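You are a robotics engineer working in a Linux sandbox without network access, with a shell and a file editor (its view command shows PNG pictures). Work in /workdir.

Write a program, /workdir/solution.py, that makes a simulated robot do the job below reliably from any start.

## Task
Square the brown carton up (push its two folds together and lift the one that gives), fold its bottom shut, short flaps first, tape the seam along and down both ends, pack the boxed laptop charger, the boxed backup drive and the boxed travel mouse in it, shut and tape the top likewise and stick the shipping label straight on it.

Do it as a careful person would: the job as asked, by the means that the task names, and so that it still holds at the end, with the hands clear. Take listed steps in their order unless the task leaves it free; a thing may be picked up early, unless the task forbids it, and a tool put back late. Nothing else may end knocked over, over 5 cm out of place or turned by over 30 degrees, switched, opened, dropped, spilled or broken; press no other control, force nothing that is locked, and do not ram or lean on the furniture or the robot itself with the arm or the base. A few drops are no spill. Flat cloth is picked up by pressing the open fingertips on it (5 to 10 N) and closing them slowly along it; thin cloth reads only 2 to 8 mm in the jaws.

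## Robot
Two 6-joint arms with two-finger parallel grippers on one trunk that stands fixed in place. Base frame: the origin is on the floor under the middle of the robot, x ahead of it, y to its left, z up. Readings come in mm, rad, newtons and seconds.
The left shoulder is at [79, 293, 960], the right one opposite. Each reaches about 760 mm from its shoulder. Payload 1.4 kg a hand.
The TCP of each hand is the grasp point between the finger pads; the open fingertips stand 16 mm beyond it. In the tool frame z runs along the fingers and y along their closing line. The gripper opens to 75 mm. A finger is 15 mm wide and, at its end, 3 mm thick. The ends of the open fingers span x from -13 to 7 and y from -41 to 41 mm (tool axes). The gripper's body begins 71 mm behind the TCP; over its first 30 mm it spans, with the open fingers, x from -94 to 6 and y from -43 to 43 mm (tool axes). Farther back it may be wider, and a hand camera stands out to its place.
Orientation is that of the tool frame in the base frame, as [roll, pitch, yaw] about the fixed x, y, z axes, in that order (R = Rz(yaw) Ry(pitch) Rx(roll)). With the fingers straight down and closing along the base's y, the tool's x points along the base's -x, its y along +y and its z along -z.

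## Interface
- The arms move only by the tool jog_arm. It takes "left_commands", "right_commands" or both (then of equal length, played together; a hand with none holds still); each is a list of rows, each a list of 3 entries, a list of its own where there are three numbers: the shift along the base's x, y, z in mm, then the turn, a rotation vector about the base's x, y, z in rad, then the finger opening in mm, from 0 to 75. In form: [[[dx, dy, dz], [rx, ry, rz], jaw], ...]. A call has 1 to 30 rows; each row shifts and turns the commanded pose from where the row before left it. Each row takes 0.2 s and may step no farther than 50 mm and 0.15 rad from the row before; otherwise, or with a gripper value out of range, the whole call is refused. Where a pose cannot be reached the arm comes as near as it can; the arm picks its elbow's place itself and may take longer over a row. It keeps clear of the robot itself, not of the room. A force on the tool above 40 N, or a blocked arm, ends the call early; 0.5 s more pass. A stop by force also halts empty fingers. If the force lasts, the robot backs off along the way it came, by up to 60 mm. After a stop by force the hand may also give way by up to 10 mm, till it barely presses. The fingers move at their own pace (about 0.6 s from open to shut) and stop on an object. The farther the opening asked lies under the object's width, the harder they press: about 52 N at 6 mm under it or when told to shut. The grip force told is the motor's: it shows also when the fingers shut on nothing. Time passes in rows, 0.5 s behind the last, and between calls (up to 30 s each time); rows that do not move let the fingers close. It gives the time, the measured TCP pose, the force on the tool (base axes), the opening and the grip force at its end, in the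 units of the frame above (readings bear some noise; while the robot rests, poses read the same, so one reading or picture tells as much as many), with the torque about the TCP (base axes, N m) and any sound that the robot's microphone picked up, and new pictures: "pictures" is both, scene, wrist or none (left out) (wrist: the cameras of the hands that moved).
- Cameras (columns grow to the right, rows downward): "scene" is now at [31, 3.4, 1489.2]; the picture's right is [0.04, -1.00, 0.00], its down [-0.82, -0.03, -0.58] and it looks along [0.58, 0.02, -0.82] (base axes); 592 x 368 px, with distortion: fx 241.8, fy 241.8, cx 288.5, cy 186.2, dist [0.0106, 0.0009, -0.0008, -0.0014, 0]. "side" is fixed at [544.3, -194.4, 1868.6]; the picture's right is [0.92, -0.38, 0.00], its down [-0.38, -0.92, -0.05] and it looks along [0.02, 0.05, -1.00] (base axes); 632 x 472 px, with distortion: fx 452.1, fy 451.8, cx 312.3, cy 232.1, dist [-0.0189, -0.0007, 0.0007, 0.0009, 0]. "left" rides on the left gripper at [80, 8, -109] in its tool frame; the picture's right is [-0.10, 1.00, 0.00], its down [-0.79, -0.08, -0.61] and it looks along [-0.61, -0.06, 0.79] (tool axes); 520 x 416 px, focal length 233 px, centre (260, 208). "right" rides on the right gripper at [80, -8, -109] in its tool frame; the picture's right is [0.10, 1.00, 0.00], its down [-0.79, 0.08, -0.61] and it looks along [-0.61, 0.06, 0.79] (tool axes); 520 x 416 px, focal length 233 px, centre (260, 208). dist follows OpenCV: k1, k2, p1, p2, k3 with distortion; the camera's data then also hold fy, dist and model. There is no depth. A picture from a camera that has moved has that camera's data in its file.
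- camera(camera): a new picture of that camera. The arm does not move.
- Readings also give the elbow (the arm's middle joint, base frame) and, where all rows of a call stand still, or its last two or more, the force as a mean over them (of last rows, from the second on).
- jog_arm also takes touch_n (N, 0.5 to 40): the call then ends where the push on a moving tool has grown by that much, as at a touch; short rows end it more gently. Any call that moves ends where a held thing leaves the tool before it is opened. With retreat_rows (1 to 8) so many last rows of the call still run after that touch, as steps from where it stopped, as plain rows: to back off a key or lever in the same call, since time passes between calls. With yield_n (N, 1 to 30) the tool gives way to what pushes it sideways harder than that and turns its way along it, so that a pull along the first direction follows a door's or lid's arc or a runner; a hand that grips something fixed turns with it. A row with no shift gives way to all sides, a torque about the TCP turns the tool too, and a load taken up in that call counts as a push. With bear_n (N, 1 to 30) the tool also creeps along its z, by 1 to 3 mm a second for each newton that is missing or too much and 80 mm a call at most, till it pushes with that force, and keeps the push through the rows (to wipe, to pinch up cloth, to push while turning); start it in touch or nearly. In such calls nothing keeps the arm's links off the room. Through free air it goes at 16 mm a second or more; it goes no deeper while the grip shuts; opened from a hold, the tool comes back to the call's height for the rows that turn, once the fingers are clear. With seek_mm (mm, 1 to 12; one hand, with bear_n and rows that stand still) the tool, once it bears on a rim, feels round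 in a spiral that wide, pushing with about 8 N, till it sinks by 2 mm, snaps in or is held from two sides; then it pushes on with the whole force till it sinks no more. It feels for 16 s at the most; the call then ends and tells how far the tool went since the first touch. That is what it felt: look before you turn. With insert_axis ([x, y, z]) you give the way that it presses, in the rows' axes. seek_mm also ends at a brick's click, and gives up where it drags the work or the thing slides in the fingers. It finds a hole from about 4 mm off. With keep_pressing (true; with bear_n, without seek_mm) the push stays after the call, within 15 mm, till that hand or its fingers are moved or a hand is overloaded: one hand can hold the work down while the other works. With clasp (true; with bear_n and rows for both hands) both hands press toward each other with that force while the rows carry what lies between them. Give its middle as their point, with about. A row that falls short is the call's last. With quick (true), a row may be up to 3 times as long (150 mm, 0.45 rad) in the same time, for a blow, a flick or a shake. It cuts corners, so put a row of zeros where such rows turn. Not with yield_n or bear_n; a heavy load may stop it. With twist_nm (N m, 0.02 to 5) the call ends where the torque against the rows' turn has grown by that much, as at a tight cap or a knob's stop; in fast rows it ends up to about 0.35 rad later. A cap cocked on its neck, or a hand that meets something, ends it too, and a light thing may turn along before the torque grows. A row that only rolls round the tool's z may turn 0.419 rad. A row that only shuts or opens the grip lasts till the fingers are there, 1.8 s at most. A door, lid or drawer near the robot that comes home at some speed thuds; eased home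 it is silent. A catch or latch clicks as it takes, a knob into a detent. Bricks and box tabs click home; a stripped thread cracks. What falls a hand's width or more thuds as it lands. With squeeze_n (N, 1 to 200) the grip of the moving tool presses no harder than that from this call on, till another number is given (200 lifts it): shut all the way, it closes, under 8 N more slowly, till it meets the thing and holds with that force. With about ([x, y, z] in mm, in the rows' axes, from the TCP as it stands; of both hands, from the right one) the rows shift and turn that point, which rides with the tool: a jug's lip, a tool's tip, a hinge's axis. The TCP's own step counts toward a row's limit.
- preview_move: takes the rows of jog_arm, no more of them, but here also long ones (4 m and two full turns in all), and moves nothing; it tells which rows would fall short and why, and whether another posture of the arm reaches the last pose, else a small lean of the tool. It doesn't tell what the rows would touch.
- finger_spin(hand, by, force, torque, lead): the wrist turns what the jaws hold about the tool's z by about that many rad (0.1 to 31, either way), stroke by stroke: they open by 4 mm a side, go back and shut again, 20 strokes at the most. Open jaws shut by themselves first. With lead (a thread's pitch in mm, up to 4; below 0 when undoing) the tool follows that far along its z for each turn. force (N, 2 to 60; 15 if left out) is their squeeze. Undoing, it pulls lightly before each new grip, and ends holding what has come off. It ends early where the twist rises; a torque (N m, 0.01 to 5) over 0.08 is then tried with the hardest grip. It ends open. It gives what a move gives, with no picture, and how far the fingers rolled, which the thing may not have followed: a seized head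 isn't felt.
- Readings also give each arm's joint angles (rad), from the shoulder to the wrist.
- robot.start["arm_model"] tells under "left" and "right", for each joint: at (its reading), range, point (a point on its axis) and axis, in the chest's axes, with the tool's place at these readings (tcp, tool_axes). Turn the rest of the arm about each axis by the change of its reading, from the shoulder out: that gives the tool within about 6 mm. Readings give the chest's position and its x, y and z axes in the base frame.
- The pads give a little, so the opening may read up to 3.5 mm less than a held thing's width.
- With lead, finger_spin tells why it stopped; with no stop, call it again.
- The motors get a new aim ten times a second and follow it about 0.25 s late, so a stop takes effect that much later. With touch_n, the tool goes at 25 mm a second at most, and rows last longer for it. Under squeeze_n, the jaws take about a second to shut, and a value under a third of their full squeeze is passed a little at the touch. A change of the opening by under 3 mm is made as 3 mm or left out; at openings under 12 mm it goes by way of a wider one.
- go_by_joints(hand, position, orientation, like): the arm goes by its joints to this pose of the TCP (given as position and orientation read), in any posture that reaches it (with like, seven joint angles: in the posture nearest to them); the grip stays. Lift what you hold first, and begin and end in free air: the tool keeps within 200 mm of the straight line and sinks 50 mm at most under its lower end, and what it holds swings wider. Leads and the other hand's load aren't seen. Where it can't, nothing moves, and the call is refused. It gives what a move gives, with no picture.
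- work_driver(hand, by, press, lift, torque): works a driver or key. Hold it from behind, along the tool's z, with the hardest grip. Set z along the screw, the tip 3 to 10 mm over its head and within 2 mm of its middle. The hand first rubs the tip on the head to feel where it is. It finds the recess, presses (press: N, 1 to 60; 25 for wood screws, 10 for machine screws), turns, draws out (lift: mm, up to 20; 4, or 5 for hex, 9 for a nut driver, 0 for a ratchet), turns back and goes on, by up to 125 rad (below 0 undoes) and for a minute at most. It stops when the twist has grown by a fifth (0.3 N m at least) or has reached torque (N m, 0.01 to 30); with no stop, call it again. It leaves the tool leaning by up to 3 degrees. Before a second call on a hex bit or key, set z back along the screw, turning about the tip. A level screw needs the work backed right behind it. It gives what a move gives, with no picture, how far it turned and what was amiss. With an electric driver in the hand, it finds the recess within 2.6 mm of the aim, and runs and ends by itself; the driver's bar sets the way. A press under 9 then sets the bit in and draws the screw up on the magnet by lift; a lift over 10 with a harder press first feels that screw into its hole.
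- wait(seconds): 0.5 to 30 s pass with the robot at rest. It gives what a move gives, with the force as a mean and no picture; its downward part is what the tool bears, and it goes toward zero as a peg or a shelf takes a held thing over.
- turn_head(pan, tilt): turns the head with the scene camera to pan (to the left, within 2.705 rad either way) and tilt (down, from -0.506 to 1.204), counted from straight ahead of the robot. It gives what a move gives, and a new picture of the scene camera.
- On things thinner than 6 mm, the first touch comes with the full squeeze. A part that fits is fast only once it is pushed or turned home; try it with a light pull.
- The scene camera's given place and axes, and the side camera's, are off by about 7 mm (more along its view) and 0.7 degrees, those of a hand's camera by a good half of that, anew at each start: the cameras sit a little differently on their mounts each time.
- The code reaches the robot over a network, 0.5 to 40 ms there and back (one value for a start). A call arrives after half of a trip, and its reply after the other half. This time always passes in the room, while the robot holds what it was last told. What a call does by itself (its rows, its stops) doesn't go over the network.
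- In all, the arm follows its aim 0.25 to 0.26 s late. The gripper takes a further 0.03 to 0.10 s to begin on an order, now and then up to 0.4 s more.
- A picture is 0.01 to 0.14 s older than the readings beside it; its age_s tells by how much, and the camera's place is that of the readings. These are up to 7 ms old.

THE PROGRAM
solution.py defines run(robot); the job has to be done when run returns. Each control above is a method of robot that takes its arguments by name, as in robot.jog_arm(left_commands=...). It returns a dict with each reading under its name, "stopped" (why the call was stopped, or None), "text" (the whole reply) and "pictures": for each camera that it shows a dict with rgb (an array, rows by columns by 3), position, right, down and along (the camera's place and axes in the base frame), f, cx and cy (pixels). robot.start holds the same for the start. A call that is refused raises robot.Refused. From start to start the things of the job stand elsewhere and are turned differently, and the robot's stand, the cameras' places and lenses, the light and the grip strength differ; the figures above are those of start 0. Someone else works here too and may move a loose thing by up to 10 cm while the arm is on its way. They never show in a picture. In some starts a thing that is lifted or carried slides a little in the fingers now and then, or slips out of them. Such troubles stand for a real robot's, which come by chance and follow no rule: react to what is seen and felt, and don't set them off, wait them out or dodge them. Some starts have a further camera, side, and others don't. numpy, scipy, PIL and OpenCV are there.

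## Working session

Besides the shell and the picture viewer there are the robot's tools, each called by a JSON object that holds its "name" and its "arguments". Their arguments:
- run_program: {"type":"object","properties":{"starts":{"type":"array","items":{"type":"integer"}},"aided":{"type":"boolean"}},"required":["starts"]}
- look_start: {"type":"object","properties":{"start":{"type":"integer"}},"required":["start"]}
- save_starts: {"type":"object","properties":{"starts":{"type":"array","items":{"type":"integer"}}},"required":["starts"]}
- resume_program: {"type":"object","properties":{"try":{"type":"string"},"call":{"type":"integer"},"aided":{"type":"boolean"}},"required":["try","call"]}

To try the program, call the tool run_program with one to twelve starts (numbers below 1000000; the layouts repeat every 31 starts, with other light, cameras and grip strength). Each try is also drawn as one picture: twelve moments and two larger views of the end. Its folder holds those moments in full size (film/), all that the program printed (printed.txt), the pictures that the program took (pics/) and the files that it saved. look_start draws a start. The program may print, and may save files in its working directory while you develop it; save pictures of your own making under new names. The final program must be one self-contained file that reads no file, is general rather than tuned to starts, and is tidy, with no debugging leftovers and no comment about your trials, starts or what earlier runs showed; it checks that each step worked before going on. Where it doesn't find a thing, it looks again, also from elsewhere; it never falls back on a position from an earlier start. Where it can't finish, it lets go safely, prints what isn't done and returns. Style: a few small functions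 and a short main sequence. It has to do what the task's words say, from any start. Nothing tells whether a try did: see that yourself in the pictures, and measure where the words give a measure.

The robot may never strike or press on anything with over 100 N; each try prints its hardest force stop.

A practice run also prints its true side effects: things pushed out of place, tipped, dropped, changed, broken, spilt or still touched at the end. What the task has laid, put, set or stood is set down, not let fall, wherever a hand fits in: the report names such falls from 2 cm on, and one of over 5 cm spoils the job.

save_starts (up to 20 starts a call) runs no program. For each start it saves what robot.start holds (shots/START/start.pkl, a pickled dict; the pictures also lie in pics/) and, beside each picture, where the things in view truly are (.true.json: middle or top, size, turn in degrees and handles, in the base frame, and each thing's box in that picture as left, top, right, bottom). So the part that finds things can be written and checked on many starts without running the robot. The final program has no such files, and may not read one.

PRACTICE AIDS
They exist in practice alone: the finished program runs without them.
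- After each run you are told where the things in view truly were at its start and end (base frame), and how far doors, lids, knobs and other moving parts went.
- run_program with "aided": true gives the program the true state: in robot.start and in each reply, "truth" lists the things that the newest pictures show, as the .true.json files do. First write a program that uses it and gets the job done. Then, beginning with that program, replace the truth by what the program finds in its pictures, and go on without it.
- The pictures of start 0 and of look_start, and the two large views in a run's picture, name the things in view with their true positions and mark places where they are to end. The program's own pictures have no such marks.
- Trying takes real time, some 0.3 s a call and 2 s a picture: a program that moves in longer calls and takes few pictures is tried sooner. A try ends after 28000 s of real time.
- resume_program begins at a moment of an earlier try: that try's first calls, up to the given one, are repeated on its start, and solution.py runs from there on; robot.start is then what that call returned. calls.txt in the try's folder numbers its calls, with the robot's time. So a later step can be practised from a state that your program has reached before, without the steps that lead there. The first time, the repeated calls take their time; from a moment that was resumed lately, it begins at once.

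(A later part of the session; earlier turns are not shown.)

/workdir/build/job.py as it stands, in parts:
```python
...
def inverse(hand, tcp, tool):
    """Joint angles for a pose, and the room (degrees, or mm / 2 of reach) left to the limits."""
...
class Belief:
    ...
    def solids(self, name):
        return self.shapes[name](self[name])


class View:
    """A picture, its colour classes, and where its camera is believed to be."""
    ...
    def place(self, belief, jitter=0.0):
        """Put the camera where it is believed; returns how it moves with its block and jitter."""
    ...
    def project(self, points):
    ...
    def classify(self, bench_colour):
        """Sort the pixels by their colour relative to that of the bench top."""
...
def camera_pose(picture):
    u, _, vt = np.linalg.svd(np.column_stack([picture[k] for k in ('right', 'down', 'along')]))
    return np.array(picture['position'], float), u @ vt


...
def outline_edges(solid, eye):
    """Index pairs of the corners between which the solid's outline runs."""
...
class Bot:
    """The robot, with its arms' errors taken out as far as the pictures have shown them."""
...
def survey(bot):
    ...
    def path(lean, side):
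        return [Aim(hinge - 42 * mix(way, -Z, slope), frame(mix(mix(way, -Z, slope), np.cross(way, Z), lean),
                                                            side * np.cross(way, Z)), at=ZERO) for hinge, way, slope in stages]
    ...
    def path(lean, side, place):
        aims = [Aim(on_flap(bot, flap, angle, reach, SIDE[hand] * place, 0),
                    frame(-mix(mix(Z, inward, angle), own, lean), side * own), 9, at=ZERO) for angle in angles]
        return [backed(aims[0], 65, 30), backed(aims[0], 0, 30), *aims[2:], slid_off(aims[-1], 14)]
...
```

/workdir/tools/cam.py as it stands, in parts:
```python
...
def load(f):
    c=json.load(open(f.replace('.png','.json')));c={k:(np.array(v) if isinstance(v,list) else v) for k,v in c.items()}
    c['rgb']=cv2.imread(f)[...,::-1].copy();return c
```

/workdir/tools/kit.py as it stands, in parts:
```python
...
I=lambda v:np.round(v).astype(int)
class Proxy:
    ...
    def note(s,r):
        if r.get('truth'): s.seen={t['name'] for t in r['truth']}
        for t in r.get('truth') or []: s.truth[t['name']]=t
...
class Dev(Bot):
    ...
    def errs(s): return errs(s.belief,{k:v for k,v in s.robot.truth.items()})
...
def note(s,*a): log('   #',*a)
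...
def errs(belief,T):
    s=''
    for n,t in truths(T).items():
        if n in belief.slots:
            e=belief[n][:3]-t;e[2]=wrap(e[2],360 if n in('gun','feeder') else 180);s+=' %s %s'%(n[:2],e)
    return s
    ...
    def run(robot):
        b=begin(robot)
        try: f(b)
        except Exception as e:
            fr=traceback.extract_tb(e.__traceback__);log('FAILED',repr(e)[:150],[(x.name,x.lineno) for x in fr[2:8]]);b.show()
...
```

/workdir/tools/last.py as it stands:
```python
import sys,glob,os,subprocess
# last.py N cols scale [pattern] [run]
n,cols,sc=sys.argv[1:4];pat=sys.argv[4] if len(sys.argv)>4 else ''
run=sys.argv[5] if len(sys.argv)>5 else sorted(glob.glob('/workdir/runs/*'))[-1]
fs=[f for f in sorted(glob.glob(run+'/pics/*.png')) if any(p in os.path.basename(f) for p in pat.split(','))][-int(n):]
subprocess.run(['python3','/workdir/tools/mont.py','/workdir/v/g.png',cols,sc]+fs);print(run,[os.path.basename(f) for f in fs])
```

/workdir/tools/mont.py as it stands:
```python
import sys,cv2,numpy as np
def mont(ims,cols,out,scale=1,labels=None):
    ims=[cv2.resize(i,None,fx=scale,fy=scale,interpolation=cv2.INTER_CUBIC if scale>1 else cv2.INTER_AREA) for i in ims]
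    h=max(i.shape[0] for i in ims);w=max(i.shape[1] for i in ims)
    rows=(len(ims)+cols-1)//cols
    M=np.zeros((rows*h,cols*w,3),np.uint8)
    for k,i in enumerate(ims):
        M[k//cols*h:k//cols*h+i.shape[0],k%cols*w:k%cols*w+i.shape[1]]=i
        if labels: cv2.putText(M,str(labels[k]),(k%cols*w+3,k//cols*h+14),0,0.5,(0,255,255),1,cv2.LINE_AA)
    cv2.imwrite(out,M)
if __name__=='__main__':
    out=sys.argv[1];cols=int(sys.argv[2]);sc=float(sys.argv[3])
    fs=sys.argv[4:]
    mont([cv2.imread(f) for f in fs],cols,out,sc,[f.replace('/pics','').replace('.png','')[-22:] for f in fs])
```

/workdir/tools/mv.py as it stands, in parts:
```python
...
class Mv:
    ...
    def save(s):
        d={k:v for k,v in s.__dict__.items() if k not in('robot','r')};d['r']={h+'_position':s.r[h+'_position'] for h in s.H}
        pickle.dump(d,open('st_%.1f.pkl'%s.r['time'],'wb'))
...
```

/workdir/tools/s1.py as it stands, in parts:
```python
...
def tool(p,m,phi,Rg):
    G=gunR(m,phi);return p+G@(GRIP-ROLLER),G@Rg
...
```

View /workdir/v/g.png

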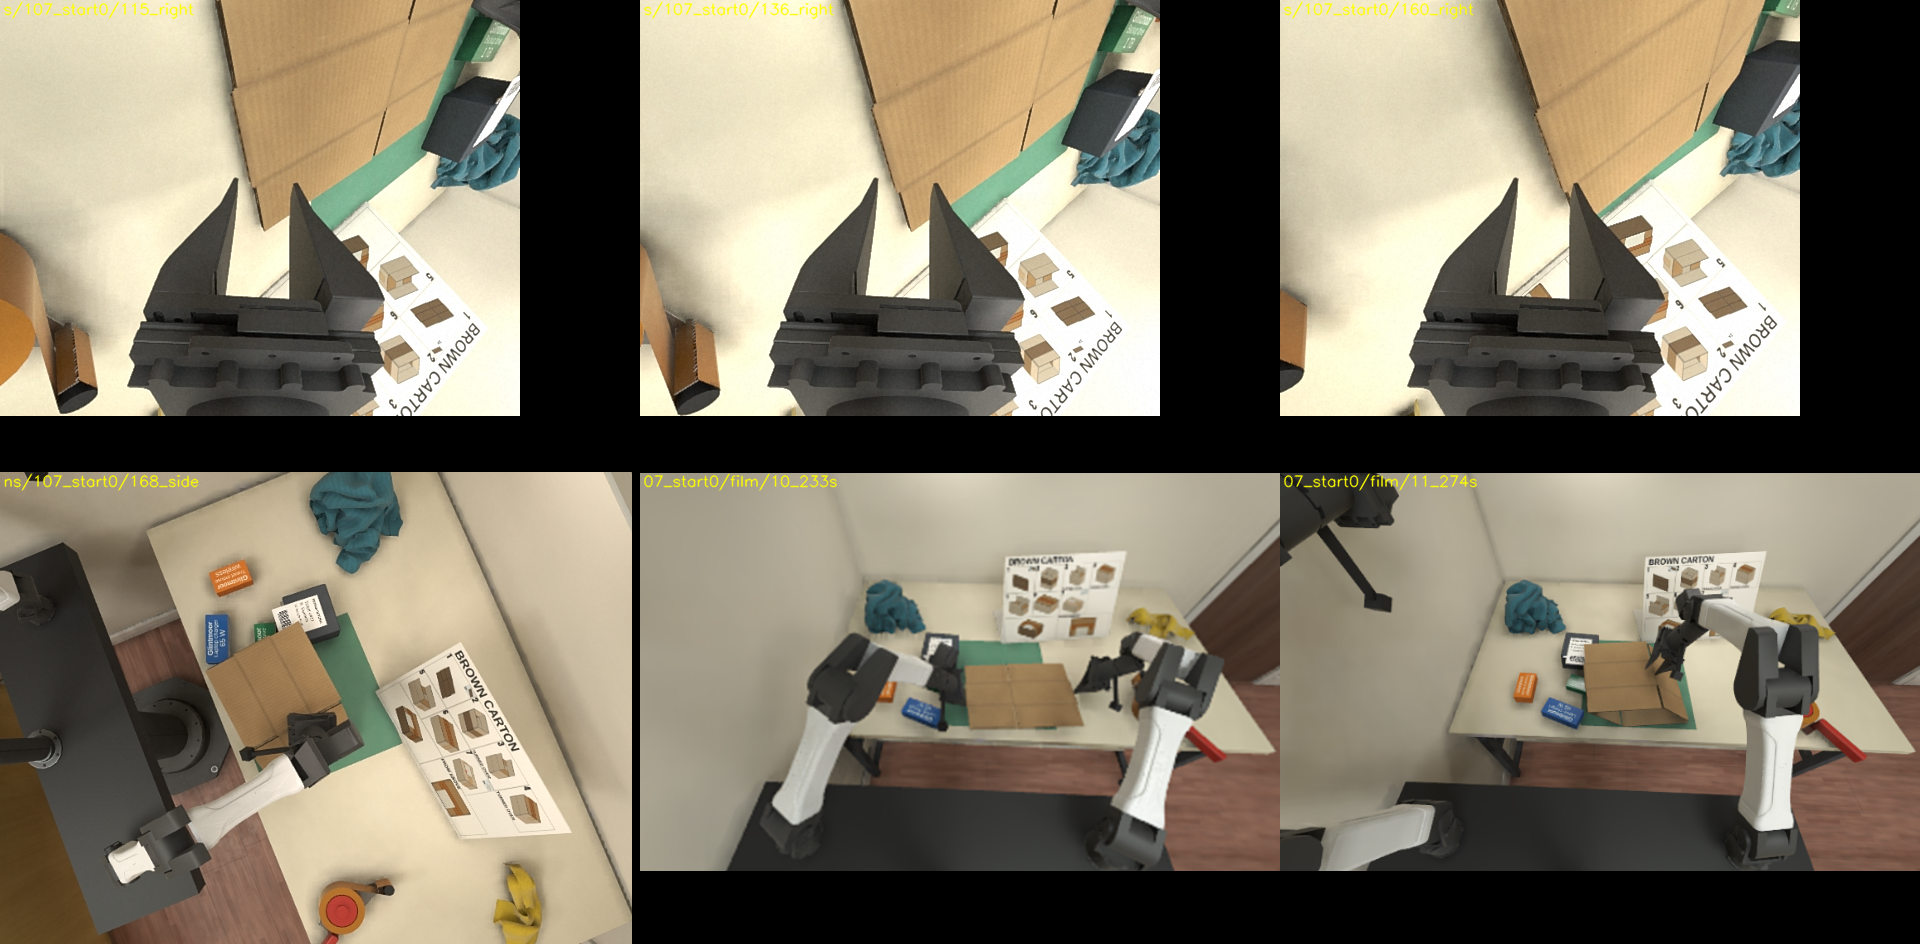

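```bash
cd /workdir; for s in 4 9 13 25; do echo == $s; grep -E "^crack:12(03|07|14)|cracked|^fold_over:124[05]|> over|# watch" runs/107_start$s/log.txt | sed -E 's/ +/ /g; s/\[ /[/g' | cut -c1-110 | awk '/# watch/{print; exit} {print}'; done
```

```text
== 4
crack:1203 266 r [407 -438 737] e [1 2 0] [0 0 0] F [-2 0 6] g0 
crack:1207 269 r [406 -406 743] e [-2 1 -6] [0 1 1] F [0 -1 -2] g0 
crack:1207 272 r [405 -406 746] e [-2 1 -6] [0 1 1] F [1 -1 -1] g0 
crack:1214 273 r [407 -406 745] e [1 0 -1] [0 0 0] F [1 -8 3] g0 
crack:1214 274 r [407 -404 745] e [1 2 0] [0 0 0] F [-3 -16 6] g0 
 # cracked False [422.4 -153.8 -91.7 1.4]
crack:1203 286 r [417 -428 738] e [2 -1 1] [0 0 0] F [-2 0 5] g0 
crack:1207 289 r [418 -405 742] e [2 -12 -7] [-3 -1 1] F [1 -7 2] g0 
crack:1207 292 r [417 -404 743] e [2 -11 -10] [-3 -1 1] F [1 -5 0] g0 
crack:1207 296 r [417 -406 748] e [1 -12 -8] [-3 -1 1] F [0 -7 2] g0 
crack:1214 297 r [418 -406 747] e [2 0 -2] [0 0 0] F [-2 -5 2] g0 
crack:1214 299 r [423 -403 748] e [4 3 1] [1 -1 0] F [-1 -19 3] g0 
 # cracked True [428.1 -145.9 -89.2 12.7]
fold_over:1240 318 r [426 -250 872] e [-3 3 -3] [1 0 1] F [0 -6 8] g34 
fold_over:1245 329 r [422 -156 836] e [-6 -4 7] [1 1 1] F [-3 -14 26] g34 
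 > over [430 -135 742] yaw -86.0 tilt 0 btf=-5.6 lw=135.0 
 # watch 0.67 [436.2 -164.7 -86.8 79.1] ERR along -11.7 across -1.4 yaw 0.3
== 9
crack:1203 233 r [427 -400 738] e [-5 3 1] [0 0 0] F [2 -2 6] g0 
crack:1207 236 r [432 -369 747] e [-3 1 -2] [0 0 1] F [2 -2 -1] g0 
crack:1214 237 r [427 -366 743] e [-6 3 -4] [0 0 1] F [1 -7 0] g0 
crack:1214 238 r [427 -364 742] e [0 2 0] [0 -1 1] F [0 -18 6] g0 
 # cracked False [457.4 -113.9 -97.8 1.4]
crack:1203 250 r [416 -383 738] e [-5 2 1] [0 -1 0] F [0 0 4] g0 
crack:1207 253 r [418 -364 742] e [-7 -12 -7] [-4 -1 1] F [-2 -9 2] g0 
crack:1207 257 r [418 -364 746] e [-7 -13 -7] [-4 -1 2] F [-1 -10 4] g0 
crack:1214 258 r [417 -365 747] e [-1 0 1] [-1 -1 0] F [0 -8 4] g0 
crack:1214 260 r [417 -362 747] e [0 2 0] [0 -2 1] F [-2 -24 5] g0 
 # cracked True [463.2 -109.9 -99.1 13.1]
fold_over:1240 278 r [437 -207 872] e [-10 9 -2] [1 0 1] F [1 -1 5] g34 
fold_over:1245 290 r [457 -107 834] e [-5 9 5] [3 -1 1] F [-1 -7 19] g34 
 > over [469 -88 742] yaw -95.0 tilt 0 lw=135.0 
 # watch 0.64 [461.9 -127. -96.3 80.1] ERR along -10.6 across -0.2 yaw -0.1
== 13
crack:1203 233 r [413 -447 737] e [-2 3 0] [1 1 0] F [0 -1 5] g0 
crack:1207 236 r [414 -418 741] e [-4 -1 -8] [0 1 2] F [0 -4 0] g0 
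crack:1207 240 r [416 -418 745] e [-2 -1 -8] [0 0 2] F [0 -3 0] g0 
crack:1214 241 r [413 -416 742] e [-2 2 -3] [0 0 2] F [-2 -8 3] g0 
crack:1214 242 r [412 -413 741] e [-2 2 -1] [1 0 1] F [-2 -19 7] g0 
 # cracked False [451.8 -160.9 -101.2 1. ]
crack:1203 254 r [399 -425 738] e [0 3 1] [1 0 1] F [0 -2 7] g0 
crack:1207 257 r [398 -410 741] e [-7 -14 -8] [-3 1 2] F [-2 -12 8] g0 
crack:1207 260 r [401 -410 742] e [-4 -14 -12] [-3 0 3] F [-2 -8 4] g0 
crack:1207 264 r [402 -394 750] e [-3 3 -7] [1 1 1] F [1 -2 0] g0 
crack:1207 267 r [400 -406 748] e [-5 -10 -7] [-2 1 2] F [-1 -11 8] g0 
crack:1214 268 r [402 -389 751] e [2 17 4] [5 0 0] F [-1 -1 1] g0 
crack:1214 270 r [404 -334 779] e [2 55 27] [17 2 -3] F [1 -1 -2] g0 
 # cracked True [460.6 -163.2 -103.3 0.6]
crack:1203 286 r [398 -424 737] e [0 5 0] [2 0 0] F [-1 -1 7] g0 
crack:1207 289 r [399 -409 740] e [-6 -12 -8] [-2 1 2] F [-2 -11 8] g0 
crack:1207 293 r [400 -409 742] e [-5 -13 -11] [-2 1 2] F [-1 -9 4] g0 
crack:1207 296 r [403 -394 749] e [-3 3 -7] [1 1 2] F [2 -1 0] g0 
crack:1207 300 r [402 -408 743] e [-4 -12 -12] [-3 0 2] F [-1 -10 6] g0 
crack:1214 301 r [401 -409 742] e [0 0 -1] [0 1 1] F [-2 -13 12] g0 
crack:1214 303 r [402 -404 742] e [0 4 0] [2 0 1] F [-6 -30 11] g0 
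 # cracked True [475.7 -153.1 -102.4 6.7]
crack:1203 404 r [425 -462 739] e [-2 -1 2] [-1 0 0] F [0 -1 3] g0 
crack:1207 407 r [425 -428 745] e [-4 -1 -3] [0 0 1] F [2 -3 -1] g0 
crack:1207 410 r [424 -428 747] e [-5 -1 -4] [0 0 1] F [2 -1 -2] g0 
crack:1214 411 r [417 -416 749] e [-7 13 1] [3 1 0] F [-1 -3 -1] g0 
crack:1214 412 r [407 -407 752] e [-9 9 3] [3 1 0] F [-3 -18 2] g0 
 # cracked True [445.4 -167.6 -98.1 12.7]
fold_over:1240 431 r [423 -269 872] e [-7 4 -2] [1 1 1] F [0 -2 4] g34 
fold_over:1245 443 r [443 -168 835] e [-1 6 6] [3 -1 1] F [-2 -6 16] g33 
 > over [454 -146 742] yaw -104.0 tilt 0 lw=135.0 
 # watch 0.74 [449.8 -184.1 -103.2 78. ] ERR along -9.7 across 4.5 yaw -0.3
== 25
crack:1203 192 r [414 -447 738] e [-2 -1 1] [-1 0 0] F [-2 2 2] g0 
crack:1207 195 r [411 -413 744] e [-7 0 -4] [-1 1 0] F [1 -1 -1] g0 
crack:1207 198 r [413 -415 750] e [-5 -2 -1] [-1 0 0] F [1 -2 -2] g0 
crack:1207 202 r [412 -413 746] e [-6 0 -3] [0 1 1] F [2 -1 -1] g0 
crack:1207 205 r [412 -412 747] e [-6 1 -4] [0 1 0] F [1 -2 -1] g0 
crack:1214 206 r [409 -412 746] e [-3 1 -1] [0 1 0] F [1 -7 1] g0 
crack:1214 208 r [402 -409 747] e [-7 2 1] [0 1 0] F [-2 -14 1] g0 
 # cracked False [439.6 -160.3 -96.5 1.4]
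crack:1203 219 r [407 -435 739] e [-2 -4 2] [-1 -1 0] F [0 -1 2] g0 
crack:1207 222 r [407 -411 742] e [-5 -12 -7] [-3 0 1] F [0 -8 1] g0 
crack:1207 226 r [407 -411 748] e [-6 -13 -6] [-3 0 1] F [-1 -8 2] g0 
crack:1214 227 r [406 -412 747] e [-1 0 0] [-1 0 0] F [0 -6 2] g0 
crack:1214 228 r [401 -406 748] e [-4 6 1] [1 0 0] F [-1 -20 2] g0 
 # cracked True [441.4 -156.4 -95.8 12.8]
fold_over:1240 247 r [425 -260 872] e [-5 3 -2] [1 0 1] F [2 -2 6] g34 
fold_over:1245 258 r [434 -157 834] e [-7 5 5] [2 0 1] F [-3 -7 20] g34 
 > over [446 -152 742] yaw -96.0 tilt 0 lw=135.0 
 # watch 0.7 [442.1 -171.4 -96.7 78.5] ERR along -24.3 across 7.8 yaw -0.9
```

```bash
cd /workdir; tools/sm 107 "# find|# \{|# edge|^pinned" 260 | awk '/^==/{n=0} n++<11' | cut -c1-260 | grep -v "find \(mat\|carton\|charger\|drive\|feeder\)"; python3 tools/last.py 200 1 1 "scene" runs/107_start0 >/dev/null; python3 tools/mont.py v/g.png 2 1.6 runs/107_start0/pics/002_scene.png runs/107_start25/pics/002_scene.png runs/107_start13/pics/002_scene.png runs/107_start9/pics/002_scene.png
```

```text
== 107_start0 0 find the things call 42 t 109.4
 # find gun [565. -535. -144.] 0.23
 # find mouse [505. 235. 90.] 0.24
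 # {'mat': 0.65, 'carton': 0.63, 'gun': 0.29, 'feeder': 0.2, 'charger': 0.72, 'drive': 0.54, 'mouse': 0.11}
 # edge 0 324 errs ch [-2.5 5.8 0.6] dr [-2.6 6. 0.1] mo [14.1 -13. 86.2] fe [-3.3 6.8 0.3] ca [-1.6 6. 0.5] gu [-2.9 7.1 -145.6]
pinned [-3. 0.4] ch [-5.5 6.2 0.6] dr [-5.6 6.4 0.1] mo [11.1 -12.6 86.2] fe [-6.3 7.2 0.3] ca [-4.6 6.4 0.5] gu [-5.9 7.5 -145.6]
== 107_start13 2 stand it bottom up call 270 t 507.1
 # find gun [540. -590. -144.] 0.13
 # find mouse [340. 255. 72.] 0.47
 # {'mat': 0.74, 'carton': 0.56, 'feeder': 0.31, 'charger': 0.7, 'drive': 0.42, 'mouse': 0.42}
 # edge 0 244 errs ch [6.5 0.5 0.4] dr [7.5 0.6 0.1] mo [6.3 1.5 0.5] fe [6.4 1.6 0.9] ca [8.1 0.4 -0.1]
 # find gun [535. -580. -18.] 0.28
== 107_start2 3 fold the short bottom flaps call 203 t 377.8
 # find gun [585. -540. -6.] 0.24
 # find mouse [400. 290. 6.] 0.38
 # {'mat': 0.75, 'carton': 0.59, 'gun': 0.52, 'feeder': 0.34, 'charger': 0.66, 'drive': 0.54, 'mouse': 0.62}
 # edge 0 284 errs ch [0.1 -0.7 -0.3] dr [0.2 -0.5 -0.5] mo [0.7 0.6 -0.1] fe [0.2 -0.8 -0.1] ca [0.5 -0.7 -0.5] gu [-1. -0.8 0.1]
pinned [-0.3 0.2] ch [-0.2 -0.5 -0.3] dr [-0.2 -0.3 -0.5] mo [0.4 0.8 -0.1] fe [-0.1 -0.6 -0.1] ca [0.2 -0.5 -0.5] gu [-1.4 -0.6 0.1]
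== 107_start25 3 fold the short bottom flaps call 212 t 392.3
 # find gun [605. -580. -144.] 0.13
 # find mouse [480. 170. 0.] 0.23
 # {'mat': 0.7, 'carton': 0.66, 'feeder': 0.26, 'charger': 0.62, 'drive': 0.45, 'mouse': 0.09}
 # edge -1 342 errs ch [-3.4 -3.8 -1.2] dr [-2.2 -5.2 -1.5] mo [5.3 -40.9 -50.8] fe [8.9 -7.8 0.1] ca [-5.7 -5.4 -0.8]
 # find gun [600. -575. 0.] 0.24
== 107_start4 5 tape the bottom call 378 t 670.5
 # find gun [555. -570. -24.] 0.21
 # find mouse [385. 275. 126.] 0.43
 # {'mat': 0.66, 'carton': 0.64, 'gun': 0.61, 'feeder': 0.32, 'charger': 0.71, 'drive': 0.5, 'mouse': 0.5}
 # edge 1 238 errs ch [-1. 7.5 0.5] dr [-0.9 8.9 0.6] mo [-2.6 8.7 0.8] fe [-1. 10.3 1. ] ca [1.1 8.2 0.1] gu [5.2 7.8 0.2]
pinned [1.5 -8.4] ch [0.5 -0.9 0.5] dr [0.6 0.5 0.6] mo [-1.1 0.4 0.8] fe [0.5 1.9 1. ] ca [2.6 -0.1 0.1] gu [6.7 -0.6 0.2]
== 107_start9 3 fold the short bottom flaps call 226 t 426.4
 # find gun [640. -550. -6.] 0.26
 # find mouse [455. 215. 72.] 0.36
 # {'mat': 0.53, 'carton': 0.6, 'gun': 0.56, 'feeder': 0.4, 'charger': 0.59, 'drive': 0.45, 'mouse': 0.46}
 # edge -1 316 errs ch [-6.3 0. 0.3] dr [-5.9 0.4 -0.3] mo [-6.6 -0.1 -0.5] fe [-6.7 0.4 0.8] ca [-5.4 -0.6 0.3] gu [-6.7 1.1 1.8]
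pinned [6.3 -0.1] ch [-0. -0.1 0.3] dr [0.4 0.3 -0.3] mo [-0.4 -0.2 -0.5] fe [-0.5 0.3 0.8] ca [0.9 -0.7 0.3] gu [-0.4 1. 1.8]
```

View /workdir/v/g.png

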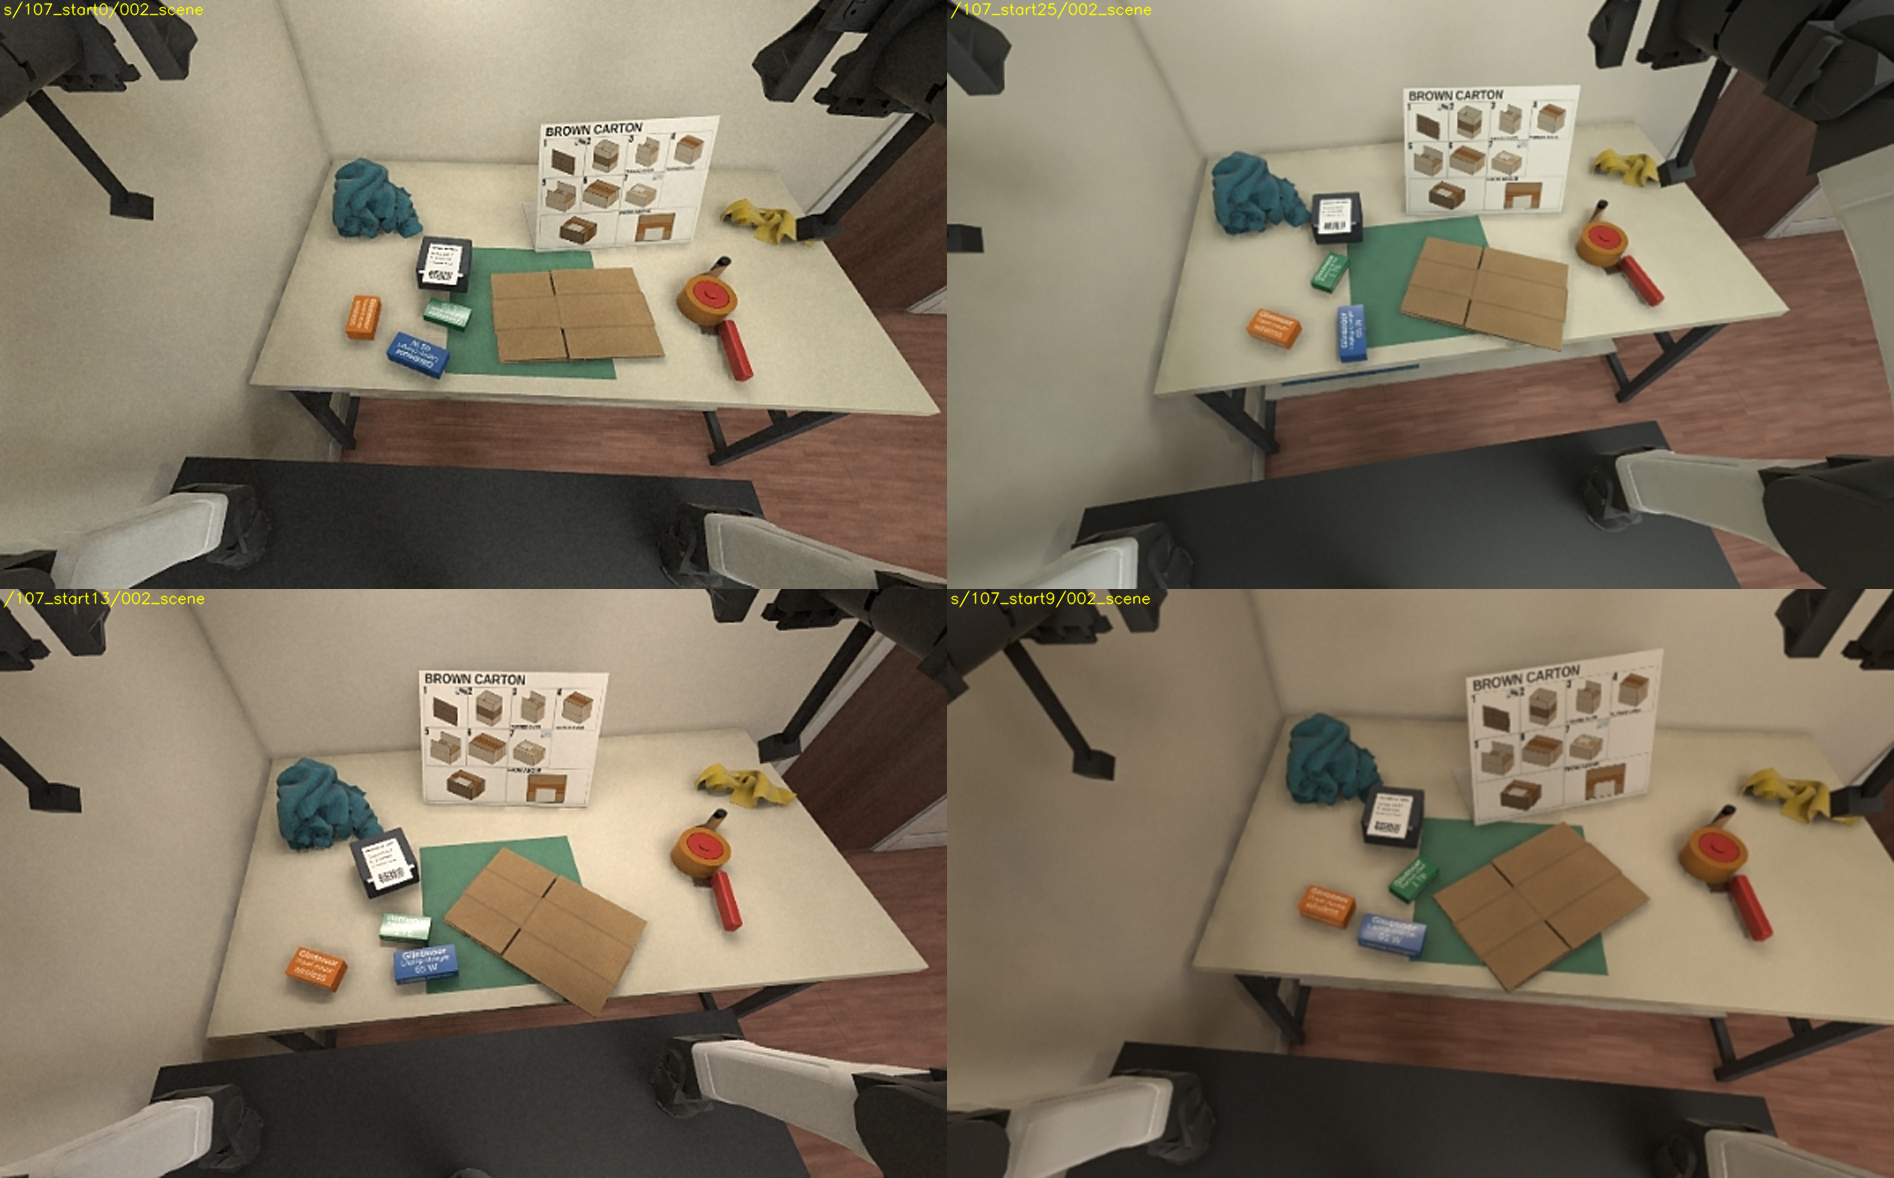

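```bash
cd /workdir; cat runs/107_start0/pics/004_left.json; echo; ls runs/107_start0/pics/*.png | head -26 | xargs -n1 basename | tr '\n' ' '; cat tools/tv.py; df -h /workdir | tail -1; head -c 1500 runs/107_start0/printed.txt
```

```text
{"position": [473.8, 386.4, 959.6], "right": [0.5196, -0.0696, 0.8515], "down": [-0.8085, -0.3625, 0.4637], "along": [0.2764, -0.9294, -0.2446], "f": 233.3, "cx": 260.0, "cy": 208.0, "age_s": 0.045}
000_left.png 000_right.png 000_scene.png 000_side.png 002_scene.png 004_left.png 007_left.png 010_left.png 012_left.png 015_left.png 018_left.png 020_left.png 023_left.png 026_left.png 030_right.png 033_right.png 035_right.png 038_right.png 041_right.png 043_right.png 047_right.png 049_right.png 052_right.png 054_side.png 061_scene.png 063_right.png import sys; sys.path.insert(0,'/workdir/tools')
from kit import *
L=pickle.load(open('/workdir/tools/layouts.pkl','rb'))
ims=[]
for k in range(31):
    st=pickle.load(open(f'/workdir/shots/{k}/start.pkl','rb'));v=View('scene',st['pictures']['scene'])
    x,y=np.meshgrid(np.arange(900,150,-5),np.arange(550,-900,-5),indexing='ij');g=np.dstack([x,y,np.full(x.shape,BENCH)])
    im=v.sample(v.rgb,g);im=np.clip(im*200/np.percentile(im,90),0,255).astype(np.uint8).copy()
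    for xx in(300,500,700):cv2.line(im,(0,(900-xx)//5),(6,(900-xx)//5),(255,255,0))
    for yy in(0,-500):cv2.line(im,((550-yy)//5,140),((550-yy)//5,150),(255,255,0))
    cv2.putText(im,str(k),(2,14),0,.55,(255,255,0),2);ims.append(im)
    T=L[k]['T'];t=truths(T if isinstance(T,dict) else {a['name']:a for a in T});print(k,'mat',I(L[k]['mat']),'gun',I(t['gun']) if 'gun' in t else None,'flat',I(t['carton']) if 'carton' in t else None)
ims+=[ims[0]*0]*5
from PIL import Image
Image.fromarray(np.vstack([np.hstack(ims[r*6:r*6+6]) for r in range(6)])).save('/workdir/v/g.png')
/dev/vda        252G  2.2G   79G   3% /
```

```bash
cd /workdir; cat > tools/rp.py <<'EOF'
"replay pictures of a run offline"
import sys,json; sys.path.insert(0,'/workdir/tools')
from kit import *
from PIL import Image
import kit
def pic(f):
    d=json.load(open(f[:-4]+'.json'));d['rgb']=np.array(Image.open(f).convert('RGB'));return d
class R: pass
def bot_of(run):
    n=int(run.split('start')[1])%31;r=R();r.start=pickle.load(open(f'/workdir/shots/{n}/start.pkl','rb'));b=Bot(r)
    T={}
    for f in glob.glob(f'/workdir/shots/{n}/pics/*.true.json'):
        j=json.load(open(f));T.update({t['name']:t for t in (j if isinstance(j,list) else j['things'])})
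    b.T=T;b.errs=lambda:errs(b.belief,T);return b
def view_of(b,f):
    cam=os.path.basename(f)[4:-4].lstrip('_');p=pic(f)
    if cam=='scene': v=View(cam,p)
    else:
        eye,ax=camera_pose(p);tool=ax@b.mounts[cam][1].T;v=View(cam,p,inverse(cam,eye-tool@b.mounts[cam][0],tool)[0],b.mounts[cam])
    v.place(b.belief);v.file=f
    if cam in b.bench_colours:v.classify(b.bench_colours[cam])
    return v
def pics(run): return [f for f in sorted(glob.glob(f'/workdir/runs/{run}/pics/*.png'),key=lambda f:int(os.path.basename(f).split('_')[0])) if 'side' not in f and '/000_' not in f]
def surveyed(run,note=print):
    b=bot_of(run);b.views=[view_of(b,f) for f in pics(run)[:19]];job.look_around=lambda bot:b.views;job.seek=lambda *a:note('SEEK',a[1]);b.note=note
    survey(b);return b
PAL=dict(mat=(0,90,60),bench=(200,200,170),card=(150,110,60),blue=(0,0,255),green=(0,255,0),orange=(255,120,0),tape=(255,255,0),red=(255,0,0),dark=(60,60,60),white=(255,255,255))
def paint(v):
    im=np.zeros(v.rgb.shape,np.uint8)
    for k,c in PAL.items(): im[v.masks[k]>0]=c
    return im
def drawn(b,v,im=None):
    im=np.clip(v.rgb,0,255).astype(np.uint8).copy() if im is None else im
    for n in b.belief.shapes:
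        for s in b.belief.solids(n):
            if ((s.corners-v.eye)@v.axes[:,2]>30).all():
                p=v.project(s.corners)
                for i,j in outline_edges(s,v.eye): cv2.line(im,tuple(I(p[i]).tolist()),tuple(I(p[j]).tolist()),(255,0,255))
    return im
def sheet(ims,cols,scale=1):
    h,w=max(i.shape[0] for i in ims),max(i.shape[1] for i in ims);ims=[np.pad(i,((0,h-i.shape[0]),(0,w-i.shape[1]),(0,0))) for i in ims];ims+=[ims[0]*0]*(-len(ims)%cols)
    im=np.vstack([np.hstack(ims[k:k+cols]) for k in range(0,len(ims),cols)]);Image.fromarray(cv2.resize(im,None,fx=scale,fy=scale,interpolation=cv2.INTER_AREA if scale<1 else cv2.INTER_NEAREST)).save('/workdir/v/g.png')
EOF
cat > /tmp/a.py <<'EOF'
import sys; sys.path.insert(0,'/workdir/tools')
from rp import *
b=surveyed('107_start25')
vs=[b.views[k] for k in (0,1,2,3,4,7,8,9,10,14,15,16)]
for v in vs: v.place(b.belief)
sheet([x for v in vs for x in (drawn(b,v),paint(v))],6,.56)
EOF
time python3 /tmp/a.py
```

```text
find mat [ 595. -130.    6.] 0.33
find carton [ 555. -200. -117.] 0.68
find gun [ 600. -575. -144.] 0.13
find feeder [750.  55. -90.] 0.41
find charger [450.  45.   0.] 0.64
find drive [630.  80. 150.] 0.51
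find mouse [475. 170.   0.] 0.24
{'mat': 0.69, 'carton': 0.65, 'feeder': 0.26, 'charger': 0.62, 'drive': 0.44, 'mouse': 0.05}
edge -1 343 errs  ch [-2.4 -4.4 -1.3] dr [-1.2 -6.1 -1.6] mo [-10.2 -34.6 -49.7] fe [ 9.9 -9.   0. ]
SEEK gun
real	0m6.476s
user	0m8.054s
sys	0m0.295s
```

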